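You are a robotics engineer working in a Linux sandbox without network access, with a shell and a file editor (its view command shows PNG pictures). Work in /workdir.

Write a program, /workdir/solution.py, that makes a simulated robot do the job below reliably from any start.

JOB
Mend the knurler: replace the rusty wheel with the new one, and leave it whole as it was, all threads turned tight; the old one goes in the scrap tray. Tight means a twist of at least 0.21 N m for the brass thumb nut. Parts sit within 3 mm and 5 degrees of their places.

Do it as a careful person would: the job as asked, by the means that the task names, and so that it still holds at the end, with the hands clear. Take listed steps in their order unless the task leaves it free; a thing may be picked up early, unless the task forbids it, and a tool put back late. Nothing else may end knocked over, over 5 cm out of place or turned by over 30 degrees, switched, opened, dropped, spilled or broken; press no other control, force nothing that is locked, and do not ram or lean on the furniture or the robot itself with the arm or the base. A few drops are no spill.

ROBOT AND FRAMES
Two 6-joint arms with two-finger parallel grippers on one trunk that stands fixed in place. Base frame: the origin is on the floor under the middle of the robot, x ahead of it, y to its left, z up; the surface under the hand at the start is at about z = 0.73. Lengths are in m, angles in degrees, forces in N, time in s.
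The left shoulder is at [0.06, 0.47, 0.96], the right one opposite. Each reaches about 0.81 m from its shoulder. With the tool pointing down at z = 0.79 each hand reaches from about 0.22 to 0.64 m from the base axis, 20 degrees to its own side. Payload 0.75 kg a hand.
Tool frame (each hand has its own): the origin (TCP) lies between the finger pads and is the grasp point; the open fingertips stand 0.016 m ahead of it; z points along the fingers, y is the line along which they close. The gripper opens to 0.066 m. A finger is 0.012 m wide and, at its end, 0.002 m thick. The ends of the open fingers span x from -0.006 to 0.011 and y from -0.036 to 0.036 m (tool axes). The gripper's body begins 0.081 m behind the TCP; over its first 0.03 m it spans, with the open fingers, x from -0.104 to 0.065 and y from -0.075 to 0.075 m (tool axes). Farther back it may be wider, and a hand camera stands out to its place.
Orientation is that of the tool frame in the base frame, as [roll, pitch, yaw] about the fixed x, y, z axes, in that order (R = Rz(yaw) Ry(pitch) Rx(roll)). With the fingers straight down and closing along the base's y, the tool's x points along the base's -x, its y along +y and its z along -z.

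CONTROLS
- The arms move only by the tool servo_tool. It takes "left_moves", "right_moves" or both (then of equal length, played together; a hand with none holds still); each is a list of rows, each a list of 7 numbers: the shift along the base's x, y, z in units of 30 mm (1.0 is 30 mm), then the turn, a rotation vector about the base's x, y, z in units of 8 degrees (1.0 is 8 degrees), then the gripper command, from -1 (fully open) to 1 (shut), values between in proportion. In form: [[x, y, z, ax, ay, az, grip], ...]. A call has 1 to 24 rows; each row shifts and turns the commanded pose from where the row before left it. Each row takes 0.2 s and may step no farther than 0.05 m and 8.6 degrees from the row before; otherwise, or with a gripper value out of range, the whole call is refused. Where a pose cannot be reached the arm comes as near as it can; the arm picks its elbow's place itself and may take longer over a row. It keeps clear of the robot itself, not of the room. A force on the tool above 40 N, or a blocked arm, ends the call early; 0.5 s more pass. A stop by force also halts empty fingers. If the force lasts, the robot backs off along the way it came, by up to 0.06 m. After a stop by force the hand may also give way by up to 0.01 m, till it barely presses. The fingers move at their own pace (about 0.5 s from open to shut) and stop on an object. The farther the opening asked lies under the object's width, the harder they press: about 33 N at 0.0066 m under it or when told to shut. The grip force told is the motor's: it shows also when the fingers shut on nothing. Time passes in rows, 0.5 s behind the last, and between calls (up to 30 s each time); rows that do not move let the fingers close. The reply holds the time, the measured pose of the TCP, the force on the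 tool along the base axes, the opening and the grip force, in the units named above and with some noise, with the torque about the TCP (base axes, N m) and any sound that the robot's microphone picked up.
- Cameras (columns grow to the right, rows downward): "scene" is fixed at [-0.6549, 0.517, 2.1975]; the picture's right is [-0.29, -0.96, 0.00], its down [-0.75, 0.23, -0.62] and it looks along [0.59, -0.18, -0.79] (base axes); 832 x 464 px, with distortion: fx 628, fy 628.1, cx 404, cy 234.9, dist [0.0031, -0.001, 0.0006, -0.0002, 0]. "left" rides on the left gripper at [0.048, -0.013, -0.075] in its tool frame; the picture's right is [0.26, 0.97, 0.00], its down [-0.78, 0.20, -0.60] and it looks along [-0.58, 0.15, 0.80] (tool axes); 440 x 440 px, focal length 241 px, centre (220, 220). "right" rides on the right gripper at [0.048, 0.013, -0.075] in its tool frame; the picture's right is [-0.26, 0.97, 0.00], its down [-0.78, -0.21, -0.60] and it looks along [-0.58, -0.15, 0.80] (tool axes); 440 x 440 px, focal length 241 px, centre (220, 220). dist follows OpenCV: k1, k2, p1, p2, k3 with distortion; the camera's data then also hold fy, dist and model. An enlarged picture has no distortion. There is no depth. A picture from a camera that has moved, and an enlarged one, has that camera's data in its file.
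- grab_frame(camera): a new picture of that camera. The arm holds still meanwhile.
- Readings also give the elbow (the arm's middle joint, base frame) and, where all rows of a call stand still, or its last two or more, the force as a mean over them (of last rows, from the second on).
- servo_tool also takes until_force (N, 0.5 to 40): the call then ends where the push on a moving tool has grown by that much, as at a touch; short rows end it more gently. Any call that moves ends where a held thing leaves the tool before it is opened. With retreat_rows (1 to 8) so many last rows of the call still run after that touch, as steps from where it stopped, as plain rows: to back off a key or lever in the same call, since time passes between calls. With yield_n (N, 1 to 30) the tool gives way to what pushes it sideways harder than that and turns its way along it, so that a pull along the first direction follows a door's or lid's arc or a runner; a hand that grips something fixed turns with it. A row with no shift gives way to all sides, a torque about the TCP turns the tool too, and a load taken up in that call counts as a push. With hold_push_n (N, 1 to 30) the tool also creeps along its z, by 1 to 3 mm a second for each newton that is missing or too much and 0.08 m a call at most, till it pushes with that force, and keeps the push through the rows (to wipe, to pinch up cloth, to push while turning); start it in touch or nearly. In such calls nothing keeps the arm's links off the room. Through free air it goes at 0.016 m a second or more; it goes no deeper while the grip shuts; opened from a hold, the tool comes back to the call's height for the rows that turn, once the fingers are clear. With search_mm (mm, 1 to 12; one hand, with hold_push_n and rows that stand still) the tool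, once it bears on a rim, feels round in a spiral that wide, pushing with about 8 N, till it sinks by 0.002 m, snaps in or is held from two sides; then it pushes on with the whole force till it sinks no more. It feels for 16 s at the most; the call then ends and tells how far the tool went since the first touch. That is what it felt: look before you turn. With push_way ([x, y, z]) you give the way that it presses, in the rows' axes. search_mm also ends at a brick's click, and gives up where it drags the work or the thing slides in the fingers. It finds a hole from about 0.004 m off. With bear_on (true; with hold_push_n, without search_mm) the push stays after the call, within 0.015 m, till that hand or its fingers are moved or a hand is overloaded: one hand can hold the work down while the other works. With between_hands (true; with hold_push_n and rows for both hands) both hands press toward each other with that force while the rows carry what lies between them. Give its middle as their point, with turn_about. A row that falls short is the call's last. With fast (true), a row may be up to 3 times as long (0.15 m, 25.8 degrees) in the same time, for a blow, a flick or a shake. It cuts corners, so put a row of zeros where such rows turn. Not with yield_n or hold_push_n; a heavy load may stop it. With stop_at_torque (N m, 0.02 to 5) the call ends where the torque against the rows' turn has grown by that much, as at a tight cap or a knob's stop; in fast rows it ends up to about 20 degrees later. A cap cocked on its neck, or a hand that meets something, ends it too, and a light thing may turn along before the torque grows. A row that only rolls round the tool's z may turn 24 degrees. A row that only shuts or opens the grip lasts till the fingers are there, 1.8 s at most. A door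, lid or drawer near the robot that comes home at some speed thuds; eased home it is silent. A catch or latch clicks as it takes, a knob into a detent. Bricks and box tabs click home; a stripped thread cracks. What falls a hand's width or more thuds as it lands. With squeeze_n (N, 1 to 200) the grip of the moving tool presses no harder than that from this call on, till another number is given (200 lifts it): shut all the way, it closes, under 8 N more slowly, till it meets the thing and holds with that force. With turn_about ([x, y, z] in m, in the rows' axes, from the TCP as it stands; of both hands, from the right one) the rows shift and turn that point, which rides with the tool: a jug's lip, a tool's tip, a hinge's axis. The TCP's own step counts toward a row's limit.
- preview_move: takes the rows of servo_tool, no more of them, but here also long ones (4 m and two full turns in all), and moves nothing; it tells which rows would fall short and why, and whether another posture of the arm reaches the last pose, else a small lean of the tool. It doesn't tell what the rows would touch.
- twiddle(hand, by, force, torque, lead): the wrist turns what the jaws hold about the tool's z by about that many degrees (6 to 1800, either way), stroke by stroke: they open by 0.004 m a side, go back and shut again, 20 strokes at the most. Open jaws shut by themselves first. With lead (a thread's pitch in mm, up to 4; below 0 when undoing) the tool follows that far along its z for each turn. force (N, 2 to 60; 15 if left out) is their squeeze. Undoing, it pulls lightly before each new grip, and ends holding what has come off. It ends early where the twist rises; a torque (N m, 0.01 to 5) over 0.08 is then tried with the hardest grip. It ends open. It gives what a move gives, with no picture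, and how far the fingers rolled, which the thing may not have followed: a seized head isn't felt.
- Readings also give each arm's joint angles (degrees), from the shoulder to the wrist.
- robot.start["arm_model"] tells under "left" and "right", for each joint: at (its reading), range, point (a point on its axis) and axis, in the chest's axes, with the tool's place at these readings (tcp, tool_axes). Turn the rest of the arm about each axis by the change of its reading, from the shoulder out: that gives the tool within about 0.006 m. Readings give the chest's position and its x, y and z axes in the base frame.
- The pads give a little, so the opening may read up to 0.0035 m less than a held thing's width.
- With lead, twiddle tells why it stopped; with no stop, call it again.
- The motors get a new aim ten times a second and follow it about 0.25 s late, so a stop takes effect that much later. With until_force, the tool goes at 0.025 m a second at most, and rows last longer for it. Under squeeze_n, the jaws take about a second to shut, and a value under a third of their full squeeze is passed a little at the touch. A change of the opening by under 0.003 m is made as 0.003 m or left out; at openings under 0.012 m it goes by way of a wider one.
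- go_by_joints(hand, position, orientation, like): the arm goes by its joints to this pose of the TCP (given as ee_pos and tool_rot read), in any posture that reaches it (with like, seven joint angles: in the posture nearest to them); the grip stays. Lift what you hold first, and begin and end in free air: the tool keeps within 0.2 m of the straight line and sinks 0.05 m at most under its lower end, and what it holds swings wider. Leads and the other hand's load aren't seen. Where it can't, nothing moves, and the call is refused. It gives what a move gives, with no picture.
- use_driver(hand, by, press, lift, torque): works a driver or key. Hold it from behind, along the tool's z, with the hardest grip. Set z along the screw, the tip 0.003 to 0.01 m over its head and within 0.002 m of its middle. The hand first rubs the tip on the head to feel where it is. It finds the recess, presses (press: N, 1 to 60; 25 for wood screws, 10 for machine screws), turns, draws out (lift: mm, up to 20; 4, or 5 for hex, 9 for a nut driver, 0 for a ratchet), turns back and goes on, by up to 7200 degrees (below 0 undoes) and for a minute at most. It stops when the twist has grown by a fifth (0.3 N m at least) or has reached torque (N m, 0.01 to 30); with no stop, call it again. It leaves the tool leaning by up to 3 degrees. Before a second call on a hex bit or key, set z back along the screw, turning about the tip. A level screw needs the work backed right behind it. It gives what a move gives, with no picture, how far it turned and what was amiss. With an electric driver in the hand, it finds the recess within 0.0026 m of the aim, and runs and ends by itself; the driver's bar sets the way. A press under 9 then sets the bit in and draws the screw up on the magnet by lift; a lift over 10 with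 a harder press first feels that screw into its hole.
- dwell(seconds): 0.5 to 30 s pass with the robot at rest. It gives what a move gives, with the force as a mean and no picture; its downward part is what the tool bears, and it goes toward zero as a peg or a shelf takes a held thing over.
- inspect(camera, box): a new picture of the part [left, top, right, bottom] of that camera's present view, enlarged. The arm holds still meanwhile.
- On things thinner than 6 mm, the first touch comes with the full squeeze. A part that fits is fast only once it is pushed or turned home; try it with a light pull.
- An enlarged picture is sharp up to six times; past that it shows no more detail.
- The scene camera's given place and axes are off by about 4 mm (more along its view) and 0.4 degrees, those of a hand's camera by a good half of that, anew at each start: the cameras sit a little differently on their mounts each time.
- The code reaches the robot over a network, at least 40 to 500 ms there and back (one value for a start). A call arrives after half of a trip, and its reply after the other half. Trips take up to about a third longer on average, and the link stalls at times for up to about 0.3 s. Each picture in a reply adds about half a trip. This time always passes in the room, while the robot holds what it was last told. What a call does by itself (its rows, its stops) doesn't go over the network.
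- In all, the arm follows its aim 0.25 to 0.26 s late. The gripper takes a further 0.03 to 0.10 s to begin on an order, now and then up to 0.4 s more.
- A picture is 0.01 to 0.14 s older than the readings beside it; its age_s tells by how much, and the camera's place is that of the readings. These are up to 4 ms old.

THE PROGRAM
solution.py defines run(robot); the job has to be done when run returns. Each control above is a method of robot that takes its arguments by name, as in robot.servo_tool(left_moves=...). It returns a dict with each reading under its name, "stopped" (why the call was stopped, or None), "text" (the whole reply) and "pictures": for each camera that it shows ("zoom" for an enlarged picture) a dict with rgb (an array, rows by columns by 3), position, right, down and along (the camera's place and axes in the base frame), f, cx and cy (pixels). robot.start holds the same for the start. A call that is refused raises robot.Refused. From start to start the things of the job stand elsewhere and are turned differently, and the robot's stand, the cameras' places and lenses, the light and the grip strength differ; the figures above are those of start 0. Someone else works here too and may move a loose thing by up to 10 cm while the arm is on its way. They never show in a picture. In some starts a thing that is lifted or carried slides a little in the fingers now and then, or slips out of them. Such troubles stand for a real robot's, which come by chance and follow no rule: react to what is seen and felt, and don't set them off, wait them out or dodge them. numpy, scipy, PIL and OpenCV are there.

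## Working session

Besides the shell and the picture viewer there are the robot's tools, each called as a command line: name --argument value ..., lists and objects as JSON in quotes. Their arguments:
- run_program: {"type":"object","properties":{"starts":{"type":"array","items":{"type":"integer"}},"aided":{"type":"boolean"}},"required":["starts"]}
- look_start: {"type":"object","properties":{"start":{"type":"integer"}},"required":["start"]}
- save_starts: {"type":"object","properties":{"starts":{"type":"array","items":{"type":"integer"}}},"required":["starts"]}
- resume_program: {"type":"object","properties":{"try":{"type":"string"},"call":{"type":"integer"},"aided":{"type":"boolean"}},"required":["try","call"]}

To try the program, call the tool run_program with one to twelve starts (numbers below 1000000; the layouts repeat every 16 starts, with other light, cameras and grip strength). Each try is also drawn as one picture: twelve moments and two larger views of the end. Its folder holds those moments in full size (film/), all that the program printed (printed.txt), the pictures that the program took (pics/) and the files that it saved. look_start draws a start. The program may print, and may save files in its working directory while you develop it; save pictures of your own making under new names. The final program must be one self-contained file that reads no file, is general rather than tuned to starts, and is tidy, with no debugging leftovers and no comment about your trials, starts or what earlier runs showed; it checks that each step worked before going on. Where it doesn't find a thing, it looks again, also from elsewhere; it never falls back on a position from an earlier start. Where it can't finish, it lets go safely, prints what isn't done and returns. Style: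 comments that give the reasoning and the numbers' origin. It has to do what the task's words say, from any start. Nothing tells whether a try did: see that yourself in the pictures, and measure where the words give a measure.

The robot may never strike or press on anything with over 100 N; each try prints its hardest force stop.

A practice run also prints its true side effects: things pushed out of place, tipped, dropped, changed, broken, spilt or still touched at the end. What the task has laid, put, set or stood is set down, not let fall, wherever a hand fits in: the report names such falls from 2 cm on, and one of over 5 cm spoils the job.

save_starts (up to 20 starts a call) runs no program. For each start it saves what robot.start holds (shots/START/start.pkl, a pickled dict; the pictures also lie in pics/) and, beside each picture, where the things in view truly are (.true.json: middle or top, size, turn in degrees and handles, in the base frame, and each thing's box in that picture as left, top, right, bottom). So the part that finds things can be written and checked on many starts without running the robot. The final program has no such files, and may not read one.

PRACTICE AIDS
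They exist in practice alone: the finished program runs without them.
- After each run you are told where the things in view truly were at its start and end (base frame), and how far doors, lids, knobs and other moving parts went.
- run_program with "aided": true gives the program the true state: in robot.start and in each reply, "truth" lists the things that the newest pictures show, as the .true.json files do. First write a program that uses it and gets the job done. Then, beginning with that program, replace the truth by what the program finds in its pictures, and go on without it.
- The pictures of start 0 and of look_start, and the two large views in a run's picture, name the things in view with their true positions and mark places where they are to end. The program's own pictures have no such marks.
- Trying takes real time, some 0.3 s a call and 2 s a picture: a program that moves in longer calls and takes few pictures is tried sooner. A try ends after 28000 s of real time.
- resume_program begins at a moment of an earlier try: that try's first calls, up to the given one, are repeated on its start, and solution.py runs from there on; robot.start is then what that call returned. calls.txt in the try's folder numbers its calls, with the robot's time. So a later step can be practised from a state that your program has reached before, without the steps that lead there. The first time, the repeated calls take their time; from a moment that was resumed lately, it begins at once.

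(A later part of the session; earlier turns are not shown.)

```bash
cd /workdir && cat src/p4_hand.py
```

```text
# ---------------------------------------------------------------- one arm

class Arm:
    """Kinematics from the robot's arm model; the place of a seventh joint in it is empty."""

    def __init__(self, start, side):
        model, chest = start["arm_model"][side], np.array(start["chest position"])
        self.used = norm(model["axis"], axis=1) > 0.5
        self.zero = np.radians(model["at"])[self.used]
        self.low, self.high = np.radians(model["range"])[self.used].T
        self.axes = unit(np.array(model["axis"])[self.used])
        self.points = np.array(model["point"])[self.used] + chest
        self.tool = pose_of(model["tcp"] + chest, square_up(np.transpose(model["tool_axes"])))
        self.shoulder = self.points[1]
        self.reach = norm(self.points[2] - self.shoulder) + norm(self.points[4] - self.points[2])
        self.hand = norm(self.tool[:3, 3] - self.points[4])

    def forward(self, joints):
        """The tool's pose, and how it changes with each joint."""
        pose, axes, points = np.eye(4), [], []
        for axis, point, twist in zip(self.axes, self.points, turn(self.axes * (joints - self.zero)[:, None])):
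            axes.append(pose[:3, :3] @ axis)
            points.append(carry(pose, point))
            pose = pose @ pose_of(point - twist @ point, twist)
        pose = pose @ self.tool
        return pose, np.vstack([np.cross(axes, pose[:3, 3] - points).T, np.transpose(axes)])

    def solve(self, goal, joints):
        for _ in range(60):
            pose, slopes = self.forward(joints)
            miss = gap(goal, pose)
            if norm(miss) < 2e-5:
                break
            step = np.linalg.solve(slopes.T @ slopes + 1e-5 * np.eye(6), slopes.T @ miss)
            joints = joints + step * min(1, 0.3 / abs(step).max())
            joints[:5] = np.clip(joints, self.low, self.high)[:5]
        joints = np.r_[joints[:5], wrapped(joints[5])]
        return np.clip(joints, self.low, self.high)


class Hand:
    """An arm with its gripper and camera. Poses given to it and told by it are true ones: the
    difference from the motors' readings is kept in self.error and measured on the knurler."""

    OPEN = 66 * MM
    # Half of each joint's dead band, measured by rocking the joints, and taken a little small.
    BAND = np.array([0.2, 0.7, 0.4, 0.03, 0.03, 0.03]) * DEG

    def __init__(self, link, side):
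        self.link, self.side = link, side
        self.arm = Arm(link.robot.start, side)
        self.blank = View(link.robot.start["pictures"][side])
        self.mount = self.camera = inverse(self.read) @ self.blank.pose
        self.roll_sign = np.sign(self.arm.axes[5] @ -self.arm.tool[:3, 2])
        self.error = np.zeros(6)
        self.calibrated = self.fixed = False
        self.grip = -1.0
        # In front of its shoulder and high up, it is clear of the work and of the other hand.
        self.home = pointing([0.27, 0.85 * self.arm.shoulder[1], 1.0], 0)
        self.forget_aim()

    def reading(self, name):
        return self.link.state[f"{self.side}_{name}"]

    @property
    def read(self):
        axes = Rotation.from_euler("xyz", self.reading("tool_rot"), degrees=True).as_matrix()
        return pose_of(self.reading("ee_pos"), axes)

    @property
    def pose(self):
        return nudged(self.read, self.error)

    @property
    def joints(self):
        """The joints' readings are coarser than the tool's, so they only seed the solution."""
        return self.arm.solve(self.read, np.radians(self.reading("joint angles"))[self.arm.used])

    @property
    def width(self):
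        return self.reading("width")

    @property
    def rolled(self):
        """The wrist's roll from the middle of its range, anticlockwise seen from above."""
        return self.roll_sign * self.joints[5]

    @property
    def twist(self):
        """The torque against a clockwise roll, the wrist's own friction included."""
        return -self.read[:3, 2] @ self.reading("torque")

    def as_read(self, pose):
        return nudged(pose, -self.error)

    def to_spare(self, pose, shifts=0):
        """How much farther the wrist could go from the shoulder at this pose, or at shifts from it."""
        arm, pose = self.arm, self.as_read(pose)
        return arm.reach - norm(pose[:3, 3] + shifts - arm.hand * pose[:3, 2] - arm.shoulder, axis=-1)

    def outward(self, point):
        """The yaw at which the wrist's roll is in the middle of its range."""
        return bearing(point - self.arm.shoulder)

    def off(self, goal, point=(0, 0, 0)):
        """The change that would bring this point of the tool to its place at the goal."""
        return gap(goal @ pose_of(point), self.pose @ pose_of(point))

    # -- moving

    def forget_aim(self):
        """After a stop, the commanded pose is near the measured one."""
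        self.aim, self.slack = self.joints, np.zeros(6)

    def go_by_joints(self, goal):
        """Afterwards the commanded pose is known exactly."""
        joints = self.arm.solve(self.as_read(goal), self.joints)
        pose = self.arm.forward(joints)[0]
        like = np.zeros(7)
        like[self.arm.used] = np.degrees(joints)
        self.link.call("go_by_joints", hand=self.side, position=pose[:3, 3].tolist(), like=like.tolist(),
                       orientation=Rotation.from_matrix(pose[:3, :3]).as_euler("xyz", degrees=True).tolist())
        self.aim, self.slack = joints, np.zeros(6)

    def rows_for(self, change, pace, turning):
        """Rows that change the joints by this much, with the tool on a straight line. A joint only
        follows once its command has crossed the dead band, so that part is added. At the band's edge
        it would creep on, so the command of one that is to rest goes to the middle."""
        moving = abs(change) > 0.25 * self.BAND
        slack = moving * np.sign(change) * self.BAND
        start = self.aim
        self.aim = np.clip(start + moving * change + slack - self.slack, self.arm.low + DEG, self.arm.high - DEG)
        self.slack = slack
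        first, last = (self.arm.forward(joints)[0][:3, 3] for joints in (start, self.aim))
        count = max(1, int(np.ceil(norm(last - first) / pace)), int(abs(self.aim - start)[5] / (30 * DEG)))
        while True:
            poses = [pose_of(first + share * (last - first), self.arm.forward(start + share * (self.aim - start))[0][:3, :3])
                     for share in np.linspace(0, 1, count + 1)]
            steps = np.array([gap(after, before) for before, after in zip(poses, poses[1:])])
            widest = norm(steps[:, 3:], axis=1).max()
            if widest <= turning:
                return [[*row, self.grip] for row in (steps / np.repeat([30 * MM, 8 * DEG], 3)).tolist()]
            count = int(np.ceil(count * widest / turning))

    def drive(self, change, width=None, pace=30 * MM, turning=8 * DEG, **options):
        """Set the fingers, then change the joints by this much. Tells whether a torque stopped it."""
        before, aim, slack, rows = self.joints, self.aim, self.slack, []
        # The long rows of a roll, and the row that waits for the fingers, may do nothing else.
        if width is not None or not change[:5].any():
            rows = self.rows_for(np.zeros(6), pace, turning)
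        if width is not None:
            self.grip = float(np.clip(1 - 2 * width / self.OPEN, -1, 1))
            rows.append([0.0] * 6 + [self.grip])
        if change.any():
            rows += self.rows_for(change, pace, turning)
        for first in range(0, len(rows), 24):
            moves = {f"{self.side}_moves": rows[first:first + 24]}
            stopped = self.link.call("servo_tool", **moves, **options)["stopped"]
            if stopped:
                self.forget_aim()
                if "stop_at_torque" in options and "left the tool" not in stopped:
                    return True
                raise Setback(f"the {self.side} hand was stopped: {stopped}")
        # A joint that has followed its command is at the band's edge; the others are reckoned.
        moved = self.joints - before
        reckoned = np.clip(slack + self.aim - aim - moved, -self.BAND, self.BAND)
        self.slack = np.where(moved * np.sign(self.slack) > 0.25 * DEG, self.slack, reckoned)
        return False

    def set_width(self, width):
        self.drive(np.zeros(6), width)

    def go(self, goal, **options):
        """One move to the goal, good to a few millimetres."""
        joints = self.joints
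        self.drive(self.arm.solve(self.as_read(goal), joints) - joints, **options)

    def rise(self, height, **options):
        self.go(raised(self.pose, height), **options)

    def roll(self, angle, **options):
        """Turn the wrist alone, in the long rows that a pure roll may have."""
        return self.drive(np.array([0, 0, 0, 0, 0, self.roll_sign * angle]), **{"turning": 22 * DEG, **options})

    def creep(self, goal, point, height=1 * MM):
        """A fine step. Shoulder and elbow stick, so they only set the height, and the wrist swings
        the point into place as long as that tilts the tool by no more than 1.2 degrees."""
        miss, joints = self.off(goal, point), self.joints
        pose, slopes = self.arm.forward(joints)
        slopes[:3] += np.cross(slopes[3:].T, pose[:3, :3] @ point).T
        change = np.zeros(6)
        if abs(miss[2]) > height:
            change = self.arm.solve(raised(pose, miss[2]), joints) - joints
        # The wrist scatters by about 0.7 mm a move, so a little less than the whole miss is asked.
        swing = 0.85 * np.linalg.solve(slopes[[0, 1, 5], 3:], miss[[0, 1, 5]])
        if norm(miss[3:5] - slopes[3:5, 3:] @ swing) > 1.2 * DEG:
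            self.go(goal, pace=8 * MM)
        else:
            self.drive(change + np.r_[0, 0, 0, swing], pace=8 * MM)

    def settle(self, goal, point, across, height, yaw, steps=4):
        """Creep until the point is this near to its place; tells whether it is."""
        for step in range(steps + 1):
            miss = self.off(goal, point)
            if norm(miss[:2]) < across and abs(miss[2]) < height and abs(miss[5]) < yaw:
                return True
            if step < steps:
                self.creep(goal, point, height)
        return False

    def gives(self, pull):
        """Try what the fingers hold with a light pull: the soft arm makes about 1 N of each mm."""
        before = self.pose[2, 3]
        self.rise(pull, pace=4 * MM)
        note('pull', (self.pose[2, 3] - before) / MM, self.reading('wrist_force'), self.width)
        return self.pose[2, 3] - before > 4 * MM

    # -- seeing

    def would_see(self, pose):
        """The camera's field at this tool pose, with the fingers as they are."""
        return self.blank.placed(self.camera).without(Gripper(self.width).hulls()).placed(pose @ self.camera)

    def look(self, points=None):
        """A picture, enlarged to the part that holds these points if any are given."""
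        if points is None:
            picture = self.link.call("grab_frame", camera=self.side)["pictures"][self.side]
        else:
            picture = self.link.enlarge(self.side, self.blank.placed(self.pose @ self.camera), points)
        view = View(picture)
        view.hand, view.read = self, view.pose @ inverse(self.mount)
        return self.corrected(view.placed(self.camera).without(Gripper(self.width).hulls()))

    def corrected(self, view):
        return view.placed(nudged(view.read, self.error) @ self.camera)

    def learn(self, view):
        """Take the error from a view whose true pose is known."""
        self.error, self.fixed = gap(view.pose @ inverse(self.camera), view.read), True

    def calibrate(self):
        """The camera sits a little off its given place: find where, from the fingertips."""
        fingers = Gripper(self.width)
        views = [self.look(carry(self.pose, tip + np.array([[-13, -13, 0], [13, 13, 0]]) * MM)).placed(self.camera)
                 for tip in fingers.both([0, 3, 10])]
        for view in views:
            view.covered[:] = 0
        start = np.mean([slide(view, fingers, np.eye(4), 7 * MM) for view in views], 0)
        found = fit(views, fingers, np.eye(4), spread(3, 3, 0.15, 0.15), start, reach=3 * MM)
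        note('calibrate', self.side, found.share, mmdeg(gap(found.pose, np.eye(4))))
        if found.share > 0.6:
            self.camera, self.calibrated = inverse(found.pose) @ self.camera, True


class Link:
    """The robot, with its latest readings."""

    def __init__(self, robot):
        self.robot, self.state = robot, robot.start

    def call(self, control, **arguments):
        reply = getattr(self.robot, control)(**arguments)
        if "left_ee_pos" in reply:
            self.state = reply
        return reply

    def enlarge(self, camera, whole, points):
        """An enlarged picture round the points; whole is the camera's full view."""
        pixels = np.clip(whole.pixels(points), 0, whole.size)
        low, high = pixels.min(0), pixels.max(0)
        size = whole.size * np.clip(((high - low) / whole.size).max(), 1 / 6, 1)
        corner = np.clip((low + high - size) / 2, 0, whole.size - size)
        edges = [int(value) for value in (*corner, *(corner + size))]
        return self.call("inspect", camera=camera, box=edges)["pictures"]["zoom"]
```

```bash
cd /workdir && cat src/p5_bench.py src/p6_plan.py
```

```text
# ---------------------------------------------------------------- what is where

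# The part of the table that the hands can reach, in cells.
CELL = 2 * MM
GRID = np.stack(np.meshgrid(np.arange(0.1, 0.8, CELL), np.arange(-0.6, 0.6, CELL), TABLE, indexing="ij"), -1)[:, :, 0]


def cells_of(points):
    index = np.clip(np.round((points - GRID[0, 0])[..., :2] / CELL), 0, np.array(GRID.shape[:2]) - 1).astype(int)
    return index[..., 0], index[..., 1]


def depth_in(region):
    """How deep each cell lies inside the region."""
    return cv2.distanceTransform(region.astype(np.uint8), cv2.DIST_L2, 5) * CELL


def likely_places(view, shape, base):
    """Level poses, base over the table, where a patch of the shape's colour and outline shows."""
    pixels = view.pixels(GRID + UP * (base + shape.height))
    suits = (shape.looks(against_wood(view, pixels)) * view.shows(pixels)).astype(np.float32)
    span = np.arange(-45, 46) * CELL
    patch = np.stack(np.meshgrid(span, span, shape.height / 2, indexing="ij"), -1)[:, :, 0]
    yaws, scores = [0.0] if shape.body.round else np.arange(-90, 90, 6) * DEG, []
    for yaw in yaws:
        outside = distance(shape.body, patch @ turn(UP * yaw))
        face, border = outside < -2 * MM, abs(outside - 6 * MM) < 3 * MM
        scores.append(cv2.filter2D(suits, -1, face / face.sum() - border / border.sum()))
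    scores, best = np.max(scores, 0), np.argmax(scores, 0)
    for _ in range(3):
        cell = np.unravel_index(scores.argmax(), scores.shape)
        if scores[cell] < 0.3:
            return
        yield level(GRID[cell] + UP * base, yaws[best[cell]])
        scores[norm(GRID - GRID[cell], axis=-1) < 2 * shape.body.half[0]] = 0


class Bench:
    """The knurler, the things round it and the bare table between them."""

    def __init__(self):
        self.nuts = [Thing("a thumb nut", Nut(), (x, 0, NUT_SEAT)) for x in STUDS]
        self.bridge = Thing("the bridge", Bridge(), UP * BRIDGE_SEAT)
        self.old = Thing("the rusty wheel", RustyWheel(), UP * WHEEL_SEAT)
        self.new = Thing("the new wheel", Wheel(), UP * WHEEL_SEAT)
        self.tray = Thing("the scrap tray", Tray())
        self.things = [*self.nuts, self.bridge, self.old, self.new, self.tray]
        self.frame = None
        # Per cell: 1 bare wood, -1 something else, 0 not seen.
        self.ground = np.zeros(GRID.shape[:2], np.int8)
        self.bare = self.clutter = np.zeros(GRID.shape[:2])

    def seat_of(self, thing):
        return self.frame @ pose_of(thing.seat)

    def knurler(self, but=None):
        return Knurler((thing.shape, thing.seat) for thing in self.things if thing.seated and thing is not but)

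    def loose(self, but=None):
        return [(thing.shape, thing.pose) for thing in self.things
                if thing.place is not None and not thing.seated and thing is not but]

    def all_but(self, thing=None):
        return [(self.knurler(thing), self.frame), *self.loose(thing)]

    def corners(self):
        return carry(self.frame, rim_of(box(0.1, 0.045, 0, 0.08)))

    # -- the knurler as the yardstick

    def discover(self, view):
        """Find the knurler by its bridge. The leaflet shows it too, but those edges do not fit."""
        for place in likely_places(view, self.bridge.shape, BRIDGE_SEAT):
            self.frame = raised(place, -BRIDGE_SEAT)
            for thing in (*self.nuts, self.bridge, self.old):
                thing.rests(self.seat_of(thing), seated=True)
            if self.fix(view, rough=True):
                self.anchor([view])
                return True
        return False

    def fix(self, view, rough=False):
        """The knurler is fixed and level, so where it seems to be tells the hand's error. Puts the
        view and its hand right, and tells whether that worked. A rough fix allows for the 2 to 6
        degrees by which a hand is off before its first one."""
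        shape, blockers = self.knurler(), self.loose()
        tool = (view.pose @ inverse(view.hand.camera))[:3, 3]
        if rough:
            starts = [slide(view, shape, turned(self.frame, yaw * DEG), 45 * MM, blockers) for yaw in (-6, 0, 6)]
            doubt, reach = spread(20, 8, 4, 6), 7 * MM
        else:
            starts = [self.frame, slide(view, shape, self.frame, 15 * MM, blockers)]
            doubt, reach = spread(4, 1.5, 0.5, 0.5), 4 * MM
        found = max((fit([view], shape, self.frame, doubt, start, tool, blockers, reach) for start in starts),
                    key=lambda found: found.count)
        good = found.share > 0.33 and found.count > 50 and found.sigma[:3].max() < 3 * MM
        if good:
            view.pose = self.frame @ inverse(found.pose) @ view.pose
            view.hand.learn(view)
        note('fix', view.hand.side, rough, good, found.share, found.count, 'err', mmdeg(view.hand.error), 'sig', mmdeg(found.sigma))
        return good

    def anchor(self, views):
        """Shift and turn the knurler's frame so that the hands' errors in these views are least."""
        true = [view.pose @ inverse(view.hand.camera) for view in views]
        read = [view.read for view in views]
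        here, there = (np.array([complex(*pose[:2, 3]) for pose in poses]) for poses in (true, read))
        yaws = np.array([gap(*pair)[5] for pair in zip(read, true)])
        # Readings are off by about 3 mm and 3 degrees: that weighs the places against the yaws.
        yaw = np.angle((there - there.mean()) @ np.conj(here - here.mean()) / (3 * MM) ** 2
                       + np.exp(1j * yaws).sum() / (3 * DEG) ** 2)
        shift = there.mean() - here.mean() * np.exp(1j * yaw)
        change = level([shift.real, shift.imag, 0], yaw)
        self.frame = change @ self.frame
        for thing in self.things:
            if thing.place is not None:
                thing.place = change @ thing.place
        for view in views:
            view.pose = change @ view.pose
            view.hand.learn(view)
        note('anchor', self.frame[:2, 3] / MM, yaw_of(self.frame) / DEG, [mmdeg(view.hand.error) for view in views])

    # -- the things

    def close_up(self, hand, shape, pose, margin):
        return hand.look(carry(pose, rim_of(shape.body._replace(half=shape.body.half + [margin, margin, 0]))))

    def check(self, hand, thing, guess, doubt=spread(8, 2, 0.7, 6)):
        """Look closely whether the thing lies about at the guess, and if so note just where."""
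        shape, blockers = thing.shape, self.all_but(thing)
        view = self.close_up(hand, shape, guess, 15 * MM)
        found = fit([view], shape, guess, doubt, slide(view, shape, guess, 15 * MM, blockers), None, blockers, 3 * MM)
        note('check', thing.name, found.share, found.count, mmdeg(gap(found.pose, guess)), 'sig', mmdeg(found.sigma))
        good = found.share > 0.5 and found.count > 30
        if good:
            thing.rests(found.pose)
        return good

    def find(self, view, thing, bases=(0.0,)):
        """Seek the thing in the view that a hand has just taken, lying at one of these heights."""
        shape = thing.shape
        twins = [carry(other.pose, rim_of(shape.body)) for other in self.things
                 if other is not thing and other.place is not None and type(other.shape) is type(shape)]
        for base in bases:
            for place in likely_places(view.without(twins), shape, base):
                # Of a long thing's two like ends, keep the one that was nearer.
                about = thing.place is not None and abs(gap(place, thing.pose)[5]) > np.pi / 2
                if self.check(view.hand, thing, turned(place, np.pi * about)):
                    return True
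        return False

    def check_held(self, thing):
        """Measure how the thing lies in the fingers. They centre it and square it to themselves, but
        it can slide along the pads and swivel between them."""
        hand, shape = thing.hand, thing.shape
        view = self.close_up(hand, shape, thing.pose, 6 * MM).placed(hand.camera)
        doubt = np.r_[np.array([3, 0.4, 2]) * MM, np.array([0.5, 3, 0.5]) * DEG]
        found = fit([view], shape, thing.place, doubt, slide(view, shape, thing.place, 6 * MM),
                    np.array([0, 0, 10 * MM]), reach=2 * MM)
        note('held', thing.name, found.share, found.count, mmdeg(gap(found.pose, thing.place)), 'sig', mmdeg(found.sigma), 'at', found.pose[:3, 3] / MM)
        if found.share > 0.4:
            thing.held(hand, found.pose)

    # -- the room between them

    def chart(self, view):
        """Note which cells the view shows as bare wood."""
        solids = [(solid, self.frame) for solid in self.knurler().solids]
        solids += [(shape.body, pose) for shape, pose in self.loose()]
        view = view.without(carry(pose, rim_of(solid._replace(half=solid.half + 3 * MM))) for solid, pose in solids)
        pixels = view.pixels(GRID)
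        seen = against_wood(view, pixels)
        # Shade may darken the wood a good deal; cardboard has its colour but is lighter.
        wood = (abs(seen.red) < 0.1) & (abs(seen.blue) < 0.11) & (seen.light > -1) & (seen.light < 0.45)
        wood = cv2.medianBlur(wood.astype(np.uint8), 5)
        shown = view.shows(pixels) & (norm(GRID - view.pose[:3, 3], axis=-1) < 0.6)
        self.ground[shown] = np.where(wood, 1, -1)[shown]
        self.bare = depth_in(self.ground == 1)
        # An unseen cell is taken to be like the nearest seen one.
        cluttered = depth_in(self.ground != -1) < depth_in(self.ground != 1)
        self.clutter = depth_in(cluttered) - depth_in(~cluttered)

    def gaps(self, points, but=None):
        """For each known solid, how near each set of points comes to it."""
        gaps = [distance(solid, carry(inverse(pose), points)) for shape, pose in self.all_but(but)
                for solid in shape.solids]
        return np.min(gaps + [distance(DECK, points)], -1)

    def gap_to_clutter(self, points):
        """Whatever else stands there is taken to rise from its foot as the leaflet does, at 54 degrees."""
        return ((points[..., 2] - TABLE) * np.cos(54 * DEG) - self.clutter[cells_of(points)] * np.sin(54 * DEG)).min(-1)


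# ---------------------------------------------------------------- which hand, and how

# The tool's height between places: what it holds then passes 20 mm over the thumb nuts.
TRAVEL = TABLE + 0.12
# The tool leans outward where it could not reach upright.
LEANS = np.array([0, 3, 6, 9, 12, 16, 20, 24]) * DEG
# The fingers open 7 mm a side round a part.
OPENING = 14 * MM
# The wrist rolls 170 degrees either way.
STROKE = 160 * DEG

# The thing's pose in the tool, and its poses (turned as is handiest) where it is taken and put.
Leg = namedtuple("Leg", "cost hand grasp take put")


def grasp_of(shape, lean):
    """The shape's pose in the tool's frame. The pads' last 12 mm hold it."""
    height = shape.low + 6 * MM * np.cos(lean) + 4 * MM * np.sin(lean)
    return inverse(pointing(UP * height, 0, lean) @ pose_of([-shape.pad, 0, 6 * MM - FINGERTIP]))


def half_stroke(lean):
    """A leaning wrist rolls askew to the nut, which the pads take up only over a short stroke."""
    return STROKE if lean < 4.5 * DEG else 60 * DEG


def at_travel(pose):
    return raised(pose, TRAVEL - pose[2, 3])


def least_spare(hand, pose):
    return min(hand.to_spare(pose), hand.to_spare(at_travel(pose)))


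class Planner:
    def __init__(self, bench, hands):
        self.bench, self.hands = bench, hands
        # The spot that is kept free for the bridge, which needs the most room.
        self.berth = None

    def stances(self, thing, place, grasp, hands):
        """The thing's poses at this place that are all the same to it, and what each costs each hand."""
        yaws = np.arange(0, 360, 15) * DEG if thing.shape.body.round else [yaw_of(place)]
        poses = [level(place[:3, 3], yaw) for yaw in yaws]
        tools = [pose @ inverse(grasp) for pose in poses]
        outline = Gripper(thing.shape.width + OPENING).outline()
        points = np.array([carry(tool, outline) for tool in tools])
        gaps = self.bench.gaps(points, thing)
        # 12 mm of room is ample. Known solids rule a stance out; guessed clutter only counts against it.
        tight = np.clip(12 * MM - np.vstack([gaps, self.bench.gap_to_clutter(points)]), 0, 30 * MM)
        cramped = ((tight / (4 * MM)) ** 2).sum(0) + np.where(gaps.min(0) < -1 * MM, np.inf, 0)
        costs = []
        for hand in hands:
            spare = np.array([least_spare(hand, tool) for tool in tools])
            roll = np.array([abs(wrapped(yaw_of(tool) + np.pi - hand.outward(tool[:3, 3]))) for tool in tools])
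            # Once the thing is held there is no better choice left, so less reach in hand will do.
            able = (spare > (8 if thing.hand is None else 3) * MM) & (roll < 160 * DEG)
            costs.append(np.where(able, cramped + np.exp(-spare / (40 * MM)) + 0.3 * roll, np.inf))
        return poses, costs

    def leg(self, thing, places):
        """The best way for one hand to take the thing to one of the places, or None."""
        shape, best = thing.shape, Leg(np.inf, None, None, None, None)
        if thing.hand is not None:
            hands, grasps = [thing.hand], [(0.0, thing.place)]
        else:
            ends = [0.0] if shape.body.round else [0.0, np.pi]
            hands, grasps = self.hands, [(lean, turned(grasp_of(shape, lean), end)) for lean in LEANS for end in ends]
        for lean, grasp in grasps:
            takes, taking = self.stances(thing, thing.pose, grasp, hands) if thing.hand is None else ([None], [[0.0]])
            for place in places:
                puts, putting = self.stances(thing, place, grasp, hands)
                for hand, take, put in zip(hands, taking, putting):
                    cost = lean / (4 * DEG) + min(take) + min(put)
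                    if cost < best.cost:
                        best = Leg(cost, hand, grasp, takes[np.argmin(take)], puts[np.argmin(put)])
            if best.cost < lean / (4 * DEG):
                break
        return best if best.hand is not None else None

    def room_at(self, thing, middles, yaw):
        """How much bare table there is round the thing if it lies at each of these points."""
        feet = np.vstack([rim_of(thing.shape.body)[:16], np.zeros(3)]) @ turn(UP * yaw).T + middles[:, None]
        room = np.minimum(self.bench.bare[cells_of(feet)].min(1), self.bench.gaps(feet, thing).min(0))
        if self.berth is not None and thing is not self.bench.bridge:
            room = np.minimum(room, distance(Bridge.body, carry(inverse(self.berth), feet)).min(1))
        return room

    def spots(self, thing, hands):
        """A few places on the bare table: roomy, near the thing, and within reach of all these hands."""
        bench = self.bench
        middles = GRID[::5, ::5][bench.bare[::5, ::5] > 20 * MM]
        worth = -0.1 * norm((middles - thing.pose[:3, 3])[:, :2], axis=1)
        # Within 110 mm of the deck the gripper's body would be in the way.
        worth -= np.maximum(110 * MM - distance(DECK, middles), 0)
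        for hand in hands:
            worth -= np.maximum(20 * MM - hand.to_spare(pointing(UP * (TRAVEL - TABLE), 0), middles), 0)
        yaws = [0.0] if thing.shape.body.round else yaw_of(bench.frame) + np.arange(-90, 91, 30) * DEG
        rooms = np.array([self.room_at(thing, middles, yaw) for yaw in yaws]).reshape(len(yaws), -1)
        worth = np.where(rooms > 12 * MM, worth + np.minimum(rooms, 35 * MM), -np.inf)
        places = []
        while len(places) < 6 and np.isfinite(worth).any():
            way, spot = np.unravel_index(worth.argmax(), worth.shape)
            places.append(level(middles[spot], yaws[way]))
            worth[:, norm(middles - middles[spot], axis=1) < 25 * MM] = -np.inf
        return places

    def nearest_hand(self, point):
        return max(self.hands, key=lambda hand: hand.to_spare(pointing(point, 0)))

    def at_stud(self, nut):
        """The hand, and its pose in the middle of a stroke, for turning this nut on its seat."""
        seat = self.bench.seat_of(nut)[:3, 3]
        hand = self.nearest_hand(seat)
        for lean in LEANS:
            pose = level(seat, hand.outward(seat)) @ inverse(grasp_of(nut.shape, lean))
            if least_spare(hand, pose) > 8 * MM:
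                return hand, pose, lean
        raise Trouble("a thumb nut is out of reach")

    def vantage(self, hand, point, yaw, away):
        """A pose from which the point shows clear of the fingers, 15 degrees ahead of the camera."""
        back = pose_of([np.tan(15 * DEG) * (away + 75 * MM) - 48 * MM, 0, -away])
        poses = [pointing(point, yaw, lean * DEG) @ back for lean in range(0, 16, 5)]
        poses += [pointing(point, hand.outward(point), lean * DEG) @ back for lean in range(10, 46, 5)]
        return next((pose for pose in poses if hand.to_spare(pose) > 20 * MM), None)
```

```bash
cd /workdir && cat src/p7_job.py; cat dev/logwrap.py; cat build.sh; cat nv.sh
```

```text
# ---------------------------------------------------------------- the job

class Job:
    def __init__(self, robot):
        link = Link(robot)
        self.hands = [Hand(link, side) for side in ("left", "right")]
        self.hand = self.hands[0]
        self.bench = Bench()
        self.planner = Planner(self.bench, self.hands)

    # -- getting about

    def travel(self, hand, goal, **options):
        """Up, across at a height that clears everything on the table, and down."""
        miss = hand.off(goal)
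        if norm(miss[:2]) > 15 * MM or norm(miss[3:]) > 20 * DEG:
            if hand.pose[2, 3] < TRAVEL - 8 * MM:
                hand.go(at_travel(hand.pose))
            if goal[2, 3] < TRAVEL - 8 * MM:
                hand.go(at_travel(goal), **options)
        hand.go(goal, **options)

    def use(self, hand):
        """Only one hand at a time fits over the work."""
        if hand is not self.hand and norm(self.hand.off(self.hand.home)[:3]) > 30 * MM:
            self.travel(self.hand, self.hand.home, pace=45 * MM)
        self.hand = hand

    # -- looking

    def overview(self, point, yaw, hand=None, away=0.31):
        """A whole picture from high over this point, or None if the hand cannot get there."""
        hand = hand or self.planner.nearest_hand(point)
        pose = self.planner.vantage(hand, point, yaw, away)
        if pose is None:
            return None
        self.use(hand)
        self.travel(hand, pose, pace=45 * MM)
        if not hand.calibrated:
            hand.calibrate()
        return hand.look()

    def ahead(self):
        """The yaw that looks across the knurler, away from the robot."""
        return wrapped(yaw_of(self.bench.frame) + np.pi / 2, np.pi)

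    def survey(self):
        """Find the knurler, the new wheel, the tray and the bare table."""
        bench = self.bench
        for x, y in ((0.42, 0.1), (0.42, -0.12), (0.34, 0.28), (0.34, -0.28), (0.32, 0.0), (0.54, 0.1), (0.54, -0.1)):
            view = self.overview(np.array([x, y, TABLE]), 0)
            if view and bench.discover(view):
                break
        else:
            raise Trouble("the knurler was not found")
        views = [view]
        ends = [carry(bench.frame, [x, 0, 0]) for x in (-0.11, 0.11)]
        for end in sorted(ends, key=lambda end: self.planner.nearest_hand(end) is not self.hand):
            view = self.overview(end, self.ahead())
            if view and bench.fix(view, rough=True):
                views.append(view)
                for thing in (bench.new, bench.tray):
                    if thing.place is None:
                        bench.find(view, thing)
        bench.anchor(views)
        for thing in (bench.new, bench.tray):
            if thing.place is None:
                self.search(thing)
            note('found', thing.name, thing.pose[:3, 3] / MM, yaw_of(thing.pose) / DEG)
        for view in views:
            bench.chart(view)

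    def search(self, thing, bases=(0.0,)):
        """Seek a thing from several sides, first where it was last."""
        bench = self.bench
        middle = bench.frame[:3, 3] if thing.place is None else np.r_[thing.pose[:2, 3], TABLE]
        carrier = self.hand if any(other.hand for other in bench.things) else None
        for along, across in ((0, 0), (0.07, 0), (-0.1, 0), (0, 0.14), (0, -0.14), (-0.1, 0.2), (-0.1, -0.2)):
            view = self.overview(carry(level(middle, self.ahead()), [along, across, 0]), self.ahead(), carrier)
            if view:
                bench.fix(view, rough=True)
                if view.hand.fixed and bench.find(view, thing, bases):
                    bench.chart(view)
                    return
        raise Trouble(f"{thing.name} was not found")

    def introduce(self, hand):
        """Measure a hand's error from well above the knurler."""
        for away, aside in ((0.22, 0), (0.3, 30 * DEG), (0.3, -30 * DEG)):
            view = self.overview(self.bench.frame[:3, 3], self.ahead() + aside, hand, away)
            if view and self.bench.fix(view, rough=True):
                return
        raise Trouble(f"the {hand.side} hand's camera did not make out the knurler")

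    def take_bearings(self, hand, goal, **options):
        """The hand's error changes with its posture, so measure it near the goal: from the spot
        round about where the fingers and their load hide least of the knurler."""
        bench = self.bench

        def worth(pose):
            load = [(thing.shape, pose @ thing.place) for thing in bench.things if thing.hand]
            edges = visible_edges(hand.would_see(pose), bench.knurler(), bench.frame, load)
            seen = sum(np.sqrt(edge.weight * len(points)) for edge, points, _, _ in edges)
            return seen - norm(gap(pose, goal)[:2]) / (8 * MM) - 100 * (hand.to_spare(pose) < 4 * MM)

        shifts = [pose_of([x * MM, y * MM, 0]) for x in (-35, 0, 35) for y in (-35, 0, 35)]
        pose = max((at_travel(goal @ shift) for shift in shifts), key=worth)
        self.use(hand)
        for _ in range(2):
            self.travel(hand, pose, **options)
            view = hand.look(bench.corners())
            if bench.fix(view) or bench.fix(view, rough=True):
                return
            self.introduce(hand)
        raise Trouble("the knurler could not be made out from near")

    # -- taking and laying

    def holds(self, hand, thing):
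        """The pads give, so the opening may read 3.5 mm less than the thing is wide."""
        return -3.5 * MM < hand.width - thing.shape.width < 2.5 * MM

    def on_pegs(self, thing):
        return thing.seat is not None and norm(gap(thing.pose, self.bench.seat_of(thing))[:2]) < 4 * MM

    def pick(self, thing, leg):
        hand, shape, take = leg.hand, thing.shape, leg.take
        opening = shape.width + OPENING
        if self.on_pegs(thing):
            self.take_bearings(hand, take @ inverse(leg.grasp), width=opening)
        else:
            self.use(hand)
            self.travel(hand, raised(take @ inverse(leg.grasp), shape.height + 20 * MM), width=opening)
            expected = thing.pose
            if not self.bench.check(hand, thing, expected):
                raise Setback(f"{thing.name} is no longer where it was")
            moved = gap(thing.pose, expected)
            take = level(thing.pose[:3, 3], yaw_of(take) + moved[5] * (not shape.body.round))
        goal = take @ inverse(leg.grasp)
        self.travel(hand, raised(goal, 7 * MM))
        hand.settle(goal, leg.grasp[:3, 3], 1.2 * MM, 0.65 * shape.low, (5 if shape.body.round else 1) * DEG)
        actual = inverse(hand.pose) @ take
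        hand.set_width(0)
        note('grip', thing.name, hand.side, hand.width, mmdeg(gap(actual, leg.grasp)), hand.reading('grasp_force'))
        if not self.holds(hand, thing):
            raise Setback(f"the fingers missed {thing.name}")
        thing.held(hand, nudged(leg.grasp, gap(actual, leg.grasp) * [1, 0, 1, 0, 1, 0]))
        hand.go(at_travel(hand.pose), pace=10 * MM)
        note('lifted', hand.width, mmdeg(hand.off(at_travel(goal))), hand.reading('wrist_force'))
        if not self.holds(hand, thing):
            raise Setback(f"{thing.name} did not come along")

    def let_go(self, thing, pose):
        hand = self.hand
        thing.rests(pose)
        hand.set_width(thing.shape.width + OPENING)
        hand.go(at_travel(hand.pose), pace=15 * MM)

    def set_down(self, thing, place):
        """Lower the thing 3 mm past where it should touch; the soft arm takes that up."""
        hand = thing.hand
        self.bench.check_held(thing)
        goal = place @ inverse(thing.place)
        self.travel(hand, raised(goal, 10 * MM))
        hand.go(raised(goal, -3 * MM), pace=6 * MM)
        miss = gap(thing.pose, place)
        note('down', thing.name, mmdeg(miss), hand.reading('wrist_force'))
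        if miss[2] > 5 * MM:
            raise Setback(f"something is under {thing.name}")
        self.let_go(thing, nudged(place, miss * [1, 1, 0, 0, 0, 1]))

    def park(self, thing, place):
        hand, bench = thing.hand, self.bench
        self.travel(hand, at_travel(place @ inverse(thing.place)))
        bench.chart(hand.look())
        if self.planner.room_at(thing, place[None, :3, 3], yaw_of(place))[0] < 6 * MM:
            raise Setback("the spot is no longer free")
        self.set_down(thing, place)

    def scrap(self, thing, place):
        hand, tray = thing.hand, self.bench.tray
        self.travel(hand, at_travel(place @ inverse(thing.place)))
        expected = tray.pose
        if not self.bench.check(hand, tray, expected):
            self.search(tray)
        if norm(gap(tray.pose, expected)[:2]) > 15 * MM:
            raise Setback("the tray has been moved")
        self.set_down(thing, nudged(place, gap(tray.pose, expected) * [1, 1, 0, 0, 0, 1]))

    def line_up(self, thing, place, aside):
        """Bring the part just over its pegs; gives the tool's pose at which it meets them."""
        hand, shape = thing.hand, thing.shape
        entry = raised(place, shape.entry - thing.seat[2]) @ pose_of([*aside, 0])
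        self.take_bearings(hand, entry @ inverse(thing.place))
        self.bench.check_held(thing)
        goal = entry @ inverse(thing.place)
        self.travel(hand, raised(goal, 12 * MM))
        ok = hand.settle(raised(goal, 3 * MM), thing.place[:3, 3], 0.6 * MM, 1.5 * MM, (5 if shape.body.round else 0.4) * DEG, 8)
        note('lined', ok, mmdeg(gap(thing.pose, entry)))
        return goal

    def mount(self, thing, place):
        """Slip a wheel or the bridge over its pegs."""
        hand, point = thing.hand, thing.place[:3, 3]
        for aside in np.array([[0, 0], [0, 0], [1.3, 0], [-1.3, 0], [0, 1.3], [0, -1.3]]) * MM:
            goal = self.line_up(thing, place, aside)
            hand.creep(raised(goal, -8 * MM), point)
            note('peck', mmdeg(hand.off(goal, point)), hand.reading('wrist_force'))
            if hand.off(goal, point)[2] > 4 * MM:
                break
            hand.go(at_travel(hand.pose))
        else:
            raise Setback(f"{thing.name} did not find its pegs")
        for _ in range(6):
            above = gap(thing.pose, place)[2]
            hand.rise(-min(above + 3 * MM, 14 * MM), pace=5 * MM)
            note('sink', mmdeg(gap(thing.pose, place)), hand.reading('wrist_force'))
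            if gap(thing.pose, place)[2] < 1.2 * MM:
                break
        else:
            raise Setback(f"{thing.name} jammed")
        self.let_go(thing, place)
        self.confirm(thing)

    def confirm(self, thing):
        """See that the part sits in its place."""
        bench, hand = self.bench, self.hand
        self.take_bearings(hand, hand.pose)
        seat = bench.seat_of(thing)
        seen = bench.check(hand, thing, seat, spread(1, 3, 2, 2))
        if not seen or norm(gap(thing.pose, seat)[:3]) > 2.5 * MM or tilt_of(thing.pose) > 3 * DEG:
            raise Setback(f"{thing.name} does not sit in its place")
        thing.rests(seat, seated=True)

    def bring(self, thing, places, lay):
        """Take the thing to one of the places and lay it there. Where no one hand reaches both ends,
        it changes hands on the table."""
        planner = self.planner
        for _ in range(5):
            leg, finish = planner.leg(thing, places), lay
            if leg is None:
                leg, finish = planner.leg(thing, planner.spots(thing, self.hands)), None
            if leg is None:
                break
            note('leg', thing.name, leg.hand.side, leg.cost, 'lean', tilt_of(leg.grasp @ pointing((0, 0, 0), 0)) / DEG, finish is not None, 'take', None if leg.take is None else yaw_of(leg.take) / DEG, 'put', carry(inverse(self.bench.frame), leg.put[:3, 3]) / MM, yaw_of(leg.put) / DEG)
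            if not leg.hand.fixed:
                self.introduce(leg.hand)
                continue
            if thing.hand is None:
                self.pick(thing, leg)
            (finish or self.park)(thing, leg.put)
            if finish:
                return
        raise Trouble(f"there is no way to move {thing.name}")

    def spots_for(self, thing):
        return self.planner.spots(thing, [thing.hand or self.planner.nearest_hand(thing.pose[:3, 3])])

    def set_aside(self, thing):
        self.bring(thing, self.spots_for(thing), self.park)

    def throw_out(self, thing):
        self.bring(thing, [raised(self.bench.tray.pose, Tray.floor)], self.scrap)

    def put_in(self, thing):
        self.bring(thing, [self.bench.seat_of(thing)], self.mount)

    # -- the thumb nuts

    def go_to_stud(self, nut, height):
        """Go round the nut, which is this high over its seat. Gives the hand, its pose for the seated
        nut in the middle of a stroke, and half a stroke."""
        hand = self.planner.nearest_hand(nut.pose[:3, 3])
        if not hand.fixed:
            self.introduce(hand)
        hand, middle, lean = self.planner.at_stud(nut)
        self.take_bearings(hand, middle, width=nut.shape.width + OPENING)
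        self.travel(hand, raised(middle, height + 3 * MM))
        nut.rests(raised(self.bench.seat_of(nut), height))
        return hand, middle, half_stroke(lean)

    def grip_nut(self, nut, hand, middle, start):
        """Open, roll the wrist to start, and shut round the nut again."""
        hand.roll(start - hand.rolled, width=nut.shape.width + OPENING)
        before = mmdeg(hand.off(turned(middle, -start)))
        hand.settle(turned(middle, -start), (0, 0, 0), 1.5 * MM, 2.3 * MM, np.pi)
        note('regrip', before, mmdeg(hand.off(turned(middle, -start))))
        hand.set_width(0)
        if not self.holds(hand, nut):
            raise Setback("the fingers missed a thumb nut")

    def unscrew(self, nut):
        """Turn half a turn past the thread's end, and on for as long as a light pull finds it fast."""
        hand, middle, half = self.go_to_stud(nut, 0)
        turns = 0.0
        for enough in THREAD / PITCH + np.array([0.5, 2, 4, 7]):
            while turns < enough:
                self.grip_nut(nut, hand, raised(middle, min(turns * PITCH, THREAD)), -half)
                hand.roll(2 * half)
                note('stroke', hand.width, hand.rolled / DEG, hand.twist)
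                turns += half / np.pi
            self.grip_nut(nut, hand, raised(middle, THREAD), 0)
            nut.rests(raised(self.bench.seat_of(nut), THREAD))
            grasp = inverse(hand.pose) @ level(nut.pose[:3, 3], yaw_of(hand.pose) + np.pi)
            if hand.gives(12 * MM) and self.holds(hand, nut):
                nut.held(hand, pose_of([0, -grasp[1, 3], 0]) @ grasp)
                return
        raise Trouble("a thumb nut does not come off")

    def start_nut(self, nut, place):
        """Press the nut lightly on its stud and turn it till a light pull finds it fast."""
        hand, point = nut.hand, nut.place[:3, 3]
        goal = self.line_up(nut, place, (0, 0))
        hand.creep(raised(goal, -4 * MM), point)
        note('on stud', mmdeg(hand.off(goal, point)), hand.reading('wrist_force'))
        hand.roll(max(-half_stroke(tilt_of(goal @ pointing((0, 0, 0), 0))), -STROKE - hand.rolled))
        note('started', mmdeg(gap(nut.pose, place)), hand.reading('wrist_force'))
        if hand.gives(16 * MM):
            raise Setback("a thumb nut did not catch its thread")
        self.let_go(nut, raised(self.bench.seat_of(nut), THREAD))

    def tighten(self, nut):
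        hand, middle, half = self.go_to_stud(nut, THREAD)
        # While the nut runs free, the twist that is read is the wrist's friction: about 0.1 N m.
        turns, friction = 0.0, [0.1]
        while turns < THREAD / PITCH + 3:
            turns += half / np.pi
            self.grip_nut(nut, hand, raised(middle, max(THREAD - turns * PITCH, 0)), half)
            # A stop takes 0.25 s, so the last turn and a half go slowly.
            turning = (22 if turns < THREAD / PITCH - 1.5 else 8) * DEG
            while hand.rolled > 5 * DEG - half:
                if not hand.roll(-half - hand.rolled, turning=turning, stop_at_torque=0.12):
                    friction.append(hand.twist)
                    note('stroke', hand.width, hand.rolled / DEG, hand.twist)
                    break
                note('met', turns, hand.rolled / DEG, hand.twist, friction)
                if self.wring(hand, np.median(friction)):
                    self.let_go(nut, self.bench.seat_of(nut))
                    return
        raise Trouble("a thumb nut does not get tight")

    def wring(self, hand, friction):
        """Turn on in small steps; tells whether the nut got tight. The twist grows by 0.02 N m a
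        degree and is read to 0.03 N m, so 0.09 N m more than is asked is aimed at. Weak fingers
        slip on before that, from one of the nut's twelve flats to the next."""
        twists = [0.0]
        while len(twists) <= 12 and max(twists) < TIGHT + 0.09:
            if hand.rolled < -STROKE - 4 * DEG:
                return False
            hand.roll(-4 * DEG)
            twists.append(hand.twist - friction)
            note('wring', hand.rolled / DEG, hand.width, twists[-1], [round(hand.link.call('dwell', seconds=0.5)[hand.side + '_torque'][2], 2) for _ in range(2)])
        return max(twists) > TIGHT + 0.04

    # -- the whole job

    def persist(self, step, thing):
        """Do a step; after a setback, sort things out and begin it anew."""
        for attempt in range(6):
            try:
                if attempt:
                    self.recover(thing)
                return step(thing)
            except Setback as setback:
                print(f"Trying again: {setback}")
                note('SETBACK', setback)
        raise Trouble(f"too much went wrong with {thing.name}")

    def recover(self, thing):
        """Come up, and if the thing is not in the hand, find where it is."""
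        hand = self.hand
        if thing.hand is None or not self.holds(hand, thing):
            thing.rests(thing.pose)
            hand.set_width(thing.shape.width + OPENING)
        if hand.pose[2, 3] < TRAVEL:
            hand.go(at_travel(hand.pose))
        if thing.hand is None:
            self.search(thing, (0.0, 14 * MM, thing.seat[2]))

    def take_off(self, nut):
        self.persist(self.unscrew, nut)
        self.persist(self.set_aside, nut)

    def screw_on(self, nut):
        self.persist(lambda nut: self.bring(nut, [self.bench.seat_of(nut)], self.start_nut), nut)
        self.persist(self.tighten, nut)
        self.confirm(nut)

    def prepare(self):
        bench = self.bench
        for hand in self.hands:
            hand.go_by_joints(hand.home)
        self.survey()
        self.planner.berth = next(iter(self.spots_for(bench.bridge)), None)
        bench.nuts.sort(key=lambda nut: self.planner.nearest_hand(nut.pose[:3, 3]) is not self.hand)

    def mend(self):
        """Work through the steps; self.to_do keeps those that are left."""
        bench = self.bench
        self.to_do = [
            ("find the parts", self.prepare),
            ("take off the first thumb nut", lambda: self.take_off(bench.nuts[0])),
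            ("take off the second thumb nut", lambda: self.take_off(bench.nuts[1])),
            ("lift off the bridge", lambda: self.persist(self.set_aside, bench.bridge)),
            ("lay the rusty wheel in the tray", lambda: self.persist(self.throw_out, bench.old)),
            ("put in the new wheel", lambda: self.persist(self.put_in, bench.new)),
            ("put back the bridge", lambda: self.persist(self.put_in, bench.bridge)),
            ("screw on the first thumb nut", lambda: self.screw_on(bench.nuts[0])),
            ("screw on the second thumb nut", lambda: self.screw_on(bench.nuts[1])),
        ]
        while self.to_do:
            self.to_do[0][1]()
            del self.to_do[0]

    def withdraw(self):
        """Lay down whatever is held, and take the hand away."""
        hand = self.hand
        for thing in self.bench.things:
            if thing.hand is not None and self.holds(hand, thing):
                try:
                    self.set_aside(thing)
                except (Setback, Trouble):
                    with suppress(Setback):
                        hand.rise(TABLE - thing.pose[2, 3] - 3 * MM, pace=6 * MM, until_force=12)
        hand.set_width(hand.width + OPENING)
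        self.travel(hand, hand.home)


def run(robot):
    job = Job(robot)
    try:
        job.mend()
    except (Setback, Trouble, robot.Refused) as trouble:
        note('GAVE UP', trouble)
        print(f"Stopped, because {trouble}. Not done: {', '.join(name for name, _ in job.to_do)}.")
    with suppress(Setback, robot.Refused):
        job.withdraw()


# ---- development logging
import pickle as _pickle, traceback as _tb, time as _time, os as _os
from PIL import Image as _Image
def mmdeg(v): return np.r_[v[:3]/MM,v[3:]/DEG]
_RESUME=None
class _Rec:
    def __init__(s,robot):
        s._r=robot; s.start=robot.start; s.Refused=robot.Refused; s.log=[]; s.old=[]; s.live=not hasattr(type(robot),'replay')
        if _RESUME and s.live:
            s.start,old=_pickle.load(open(f'/workdir/runs/{_RESUME[0]}/log.pkl','rb')); s.old=old[:_RESUME[1]]
    def __getattr__(s,n):
        def f(**k):
            if len(s.log)<len(s.old):
                m,kk,r=s.old[len(s.log)]; assert m==n,(len(s.log),m,n); s.log.append((m,kk,r))
                if 'refused' in r: raise s.Refused(r['refused'])
                return {**r,'pictures':{a:{**b,'rgb':cv2.imdecode(b['png'],1)} for a,b in r.get('pictures',{}).items()}}
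            try: r=getattr(s._r,n)(**k)
            except s.Refused as e:
                s.log.append((n,k,{'refused':str(e)})); note('REFUSED',str(e)[:200]); raise
            s.log.append((n,k,{**r,'pictures':{a:{**{x:y for x,y in b.items() if x!='rgb'},'png':cv2.imencode('.png',b['rgb'])[1] if s.live else None} for a,b in r.get('pictures',{}).items()}})); return r
        return f
_NOTES=[]; _REC=[None]
def note(*a):
    with np.printoptions(precision=2,suppress=True,linewidth=200):
        _NOTES.append('[%d] '%(len(_REC[0].log) if _REC[0] else 0)+' '.join(('%.4g'%x if isinstance(x,float) else str(x)) for x in a))
_run=run
def run(robot):
    t0=_time.time()
    rec=_REC[0]=_Rec(robot)
    try: _run(rec)
    except Exception:
        note(_tb.format_exc()); print(_tb.format_exc()[-400:])
    finally:
        note('real %.0f s'%(_time.time()-t0),'cpu %.0f'%_time.process_time(),'clock',[r.get('clock') for n,k,r in rec.log][-1:])
        if rec.live:
            _pickle.dump((rec.start,rec.log),open('log.pkl','wb')); open('notes.txt','w').write('\n'.join(_NOTES)+'\n')
#!/bin/bash
# build.sh [run calls] : sources + logging, optionally resuming
cd /workdir; cat src/p[1-7]_*.py dev/logwrap.py > solution.py
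[ -n "$1" ] && sed -i "s/^_RESUME=None/_RESUME=('$1',$2)/" solution.py
python3 -c "import solution"
#!/bin/bash
# nv.sh run [from to] [exclude]
sed 's/  */ /g; s/ sig \[.*\]$//; s/\[ /[/g' runs/$1*/notes.txt | awk -v a=${2:-0} -v b=${3:-99999} '{n=substr($1,2)+0; if(n>=a&&n<=b)print}' | grep -v "${4:-^$}" | cut -c1-160
```

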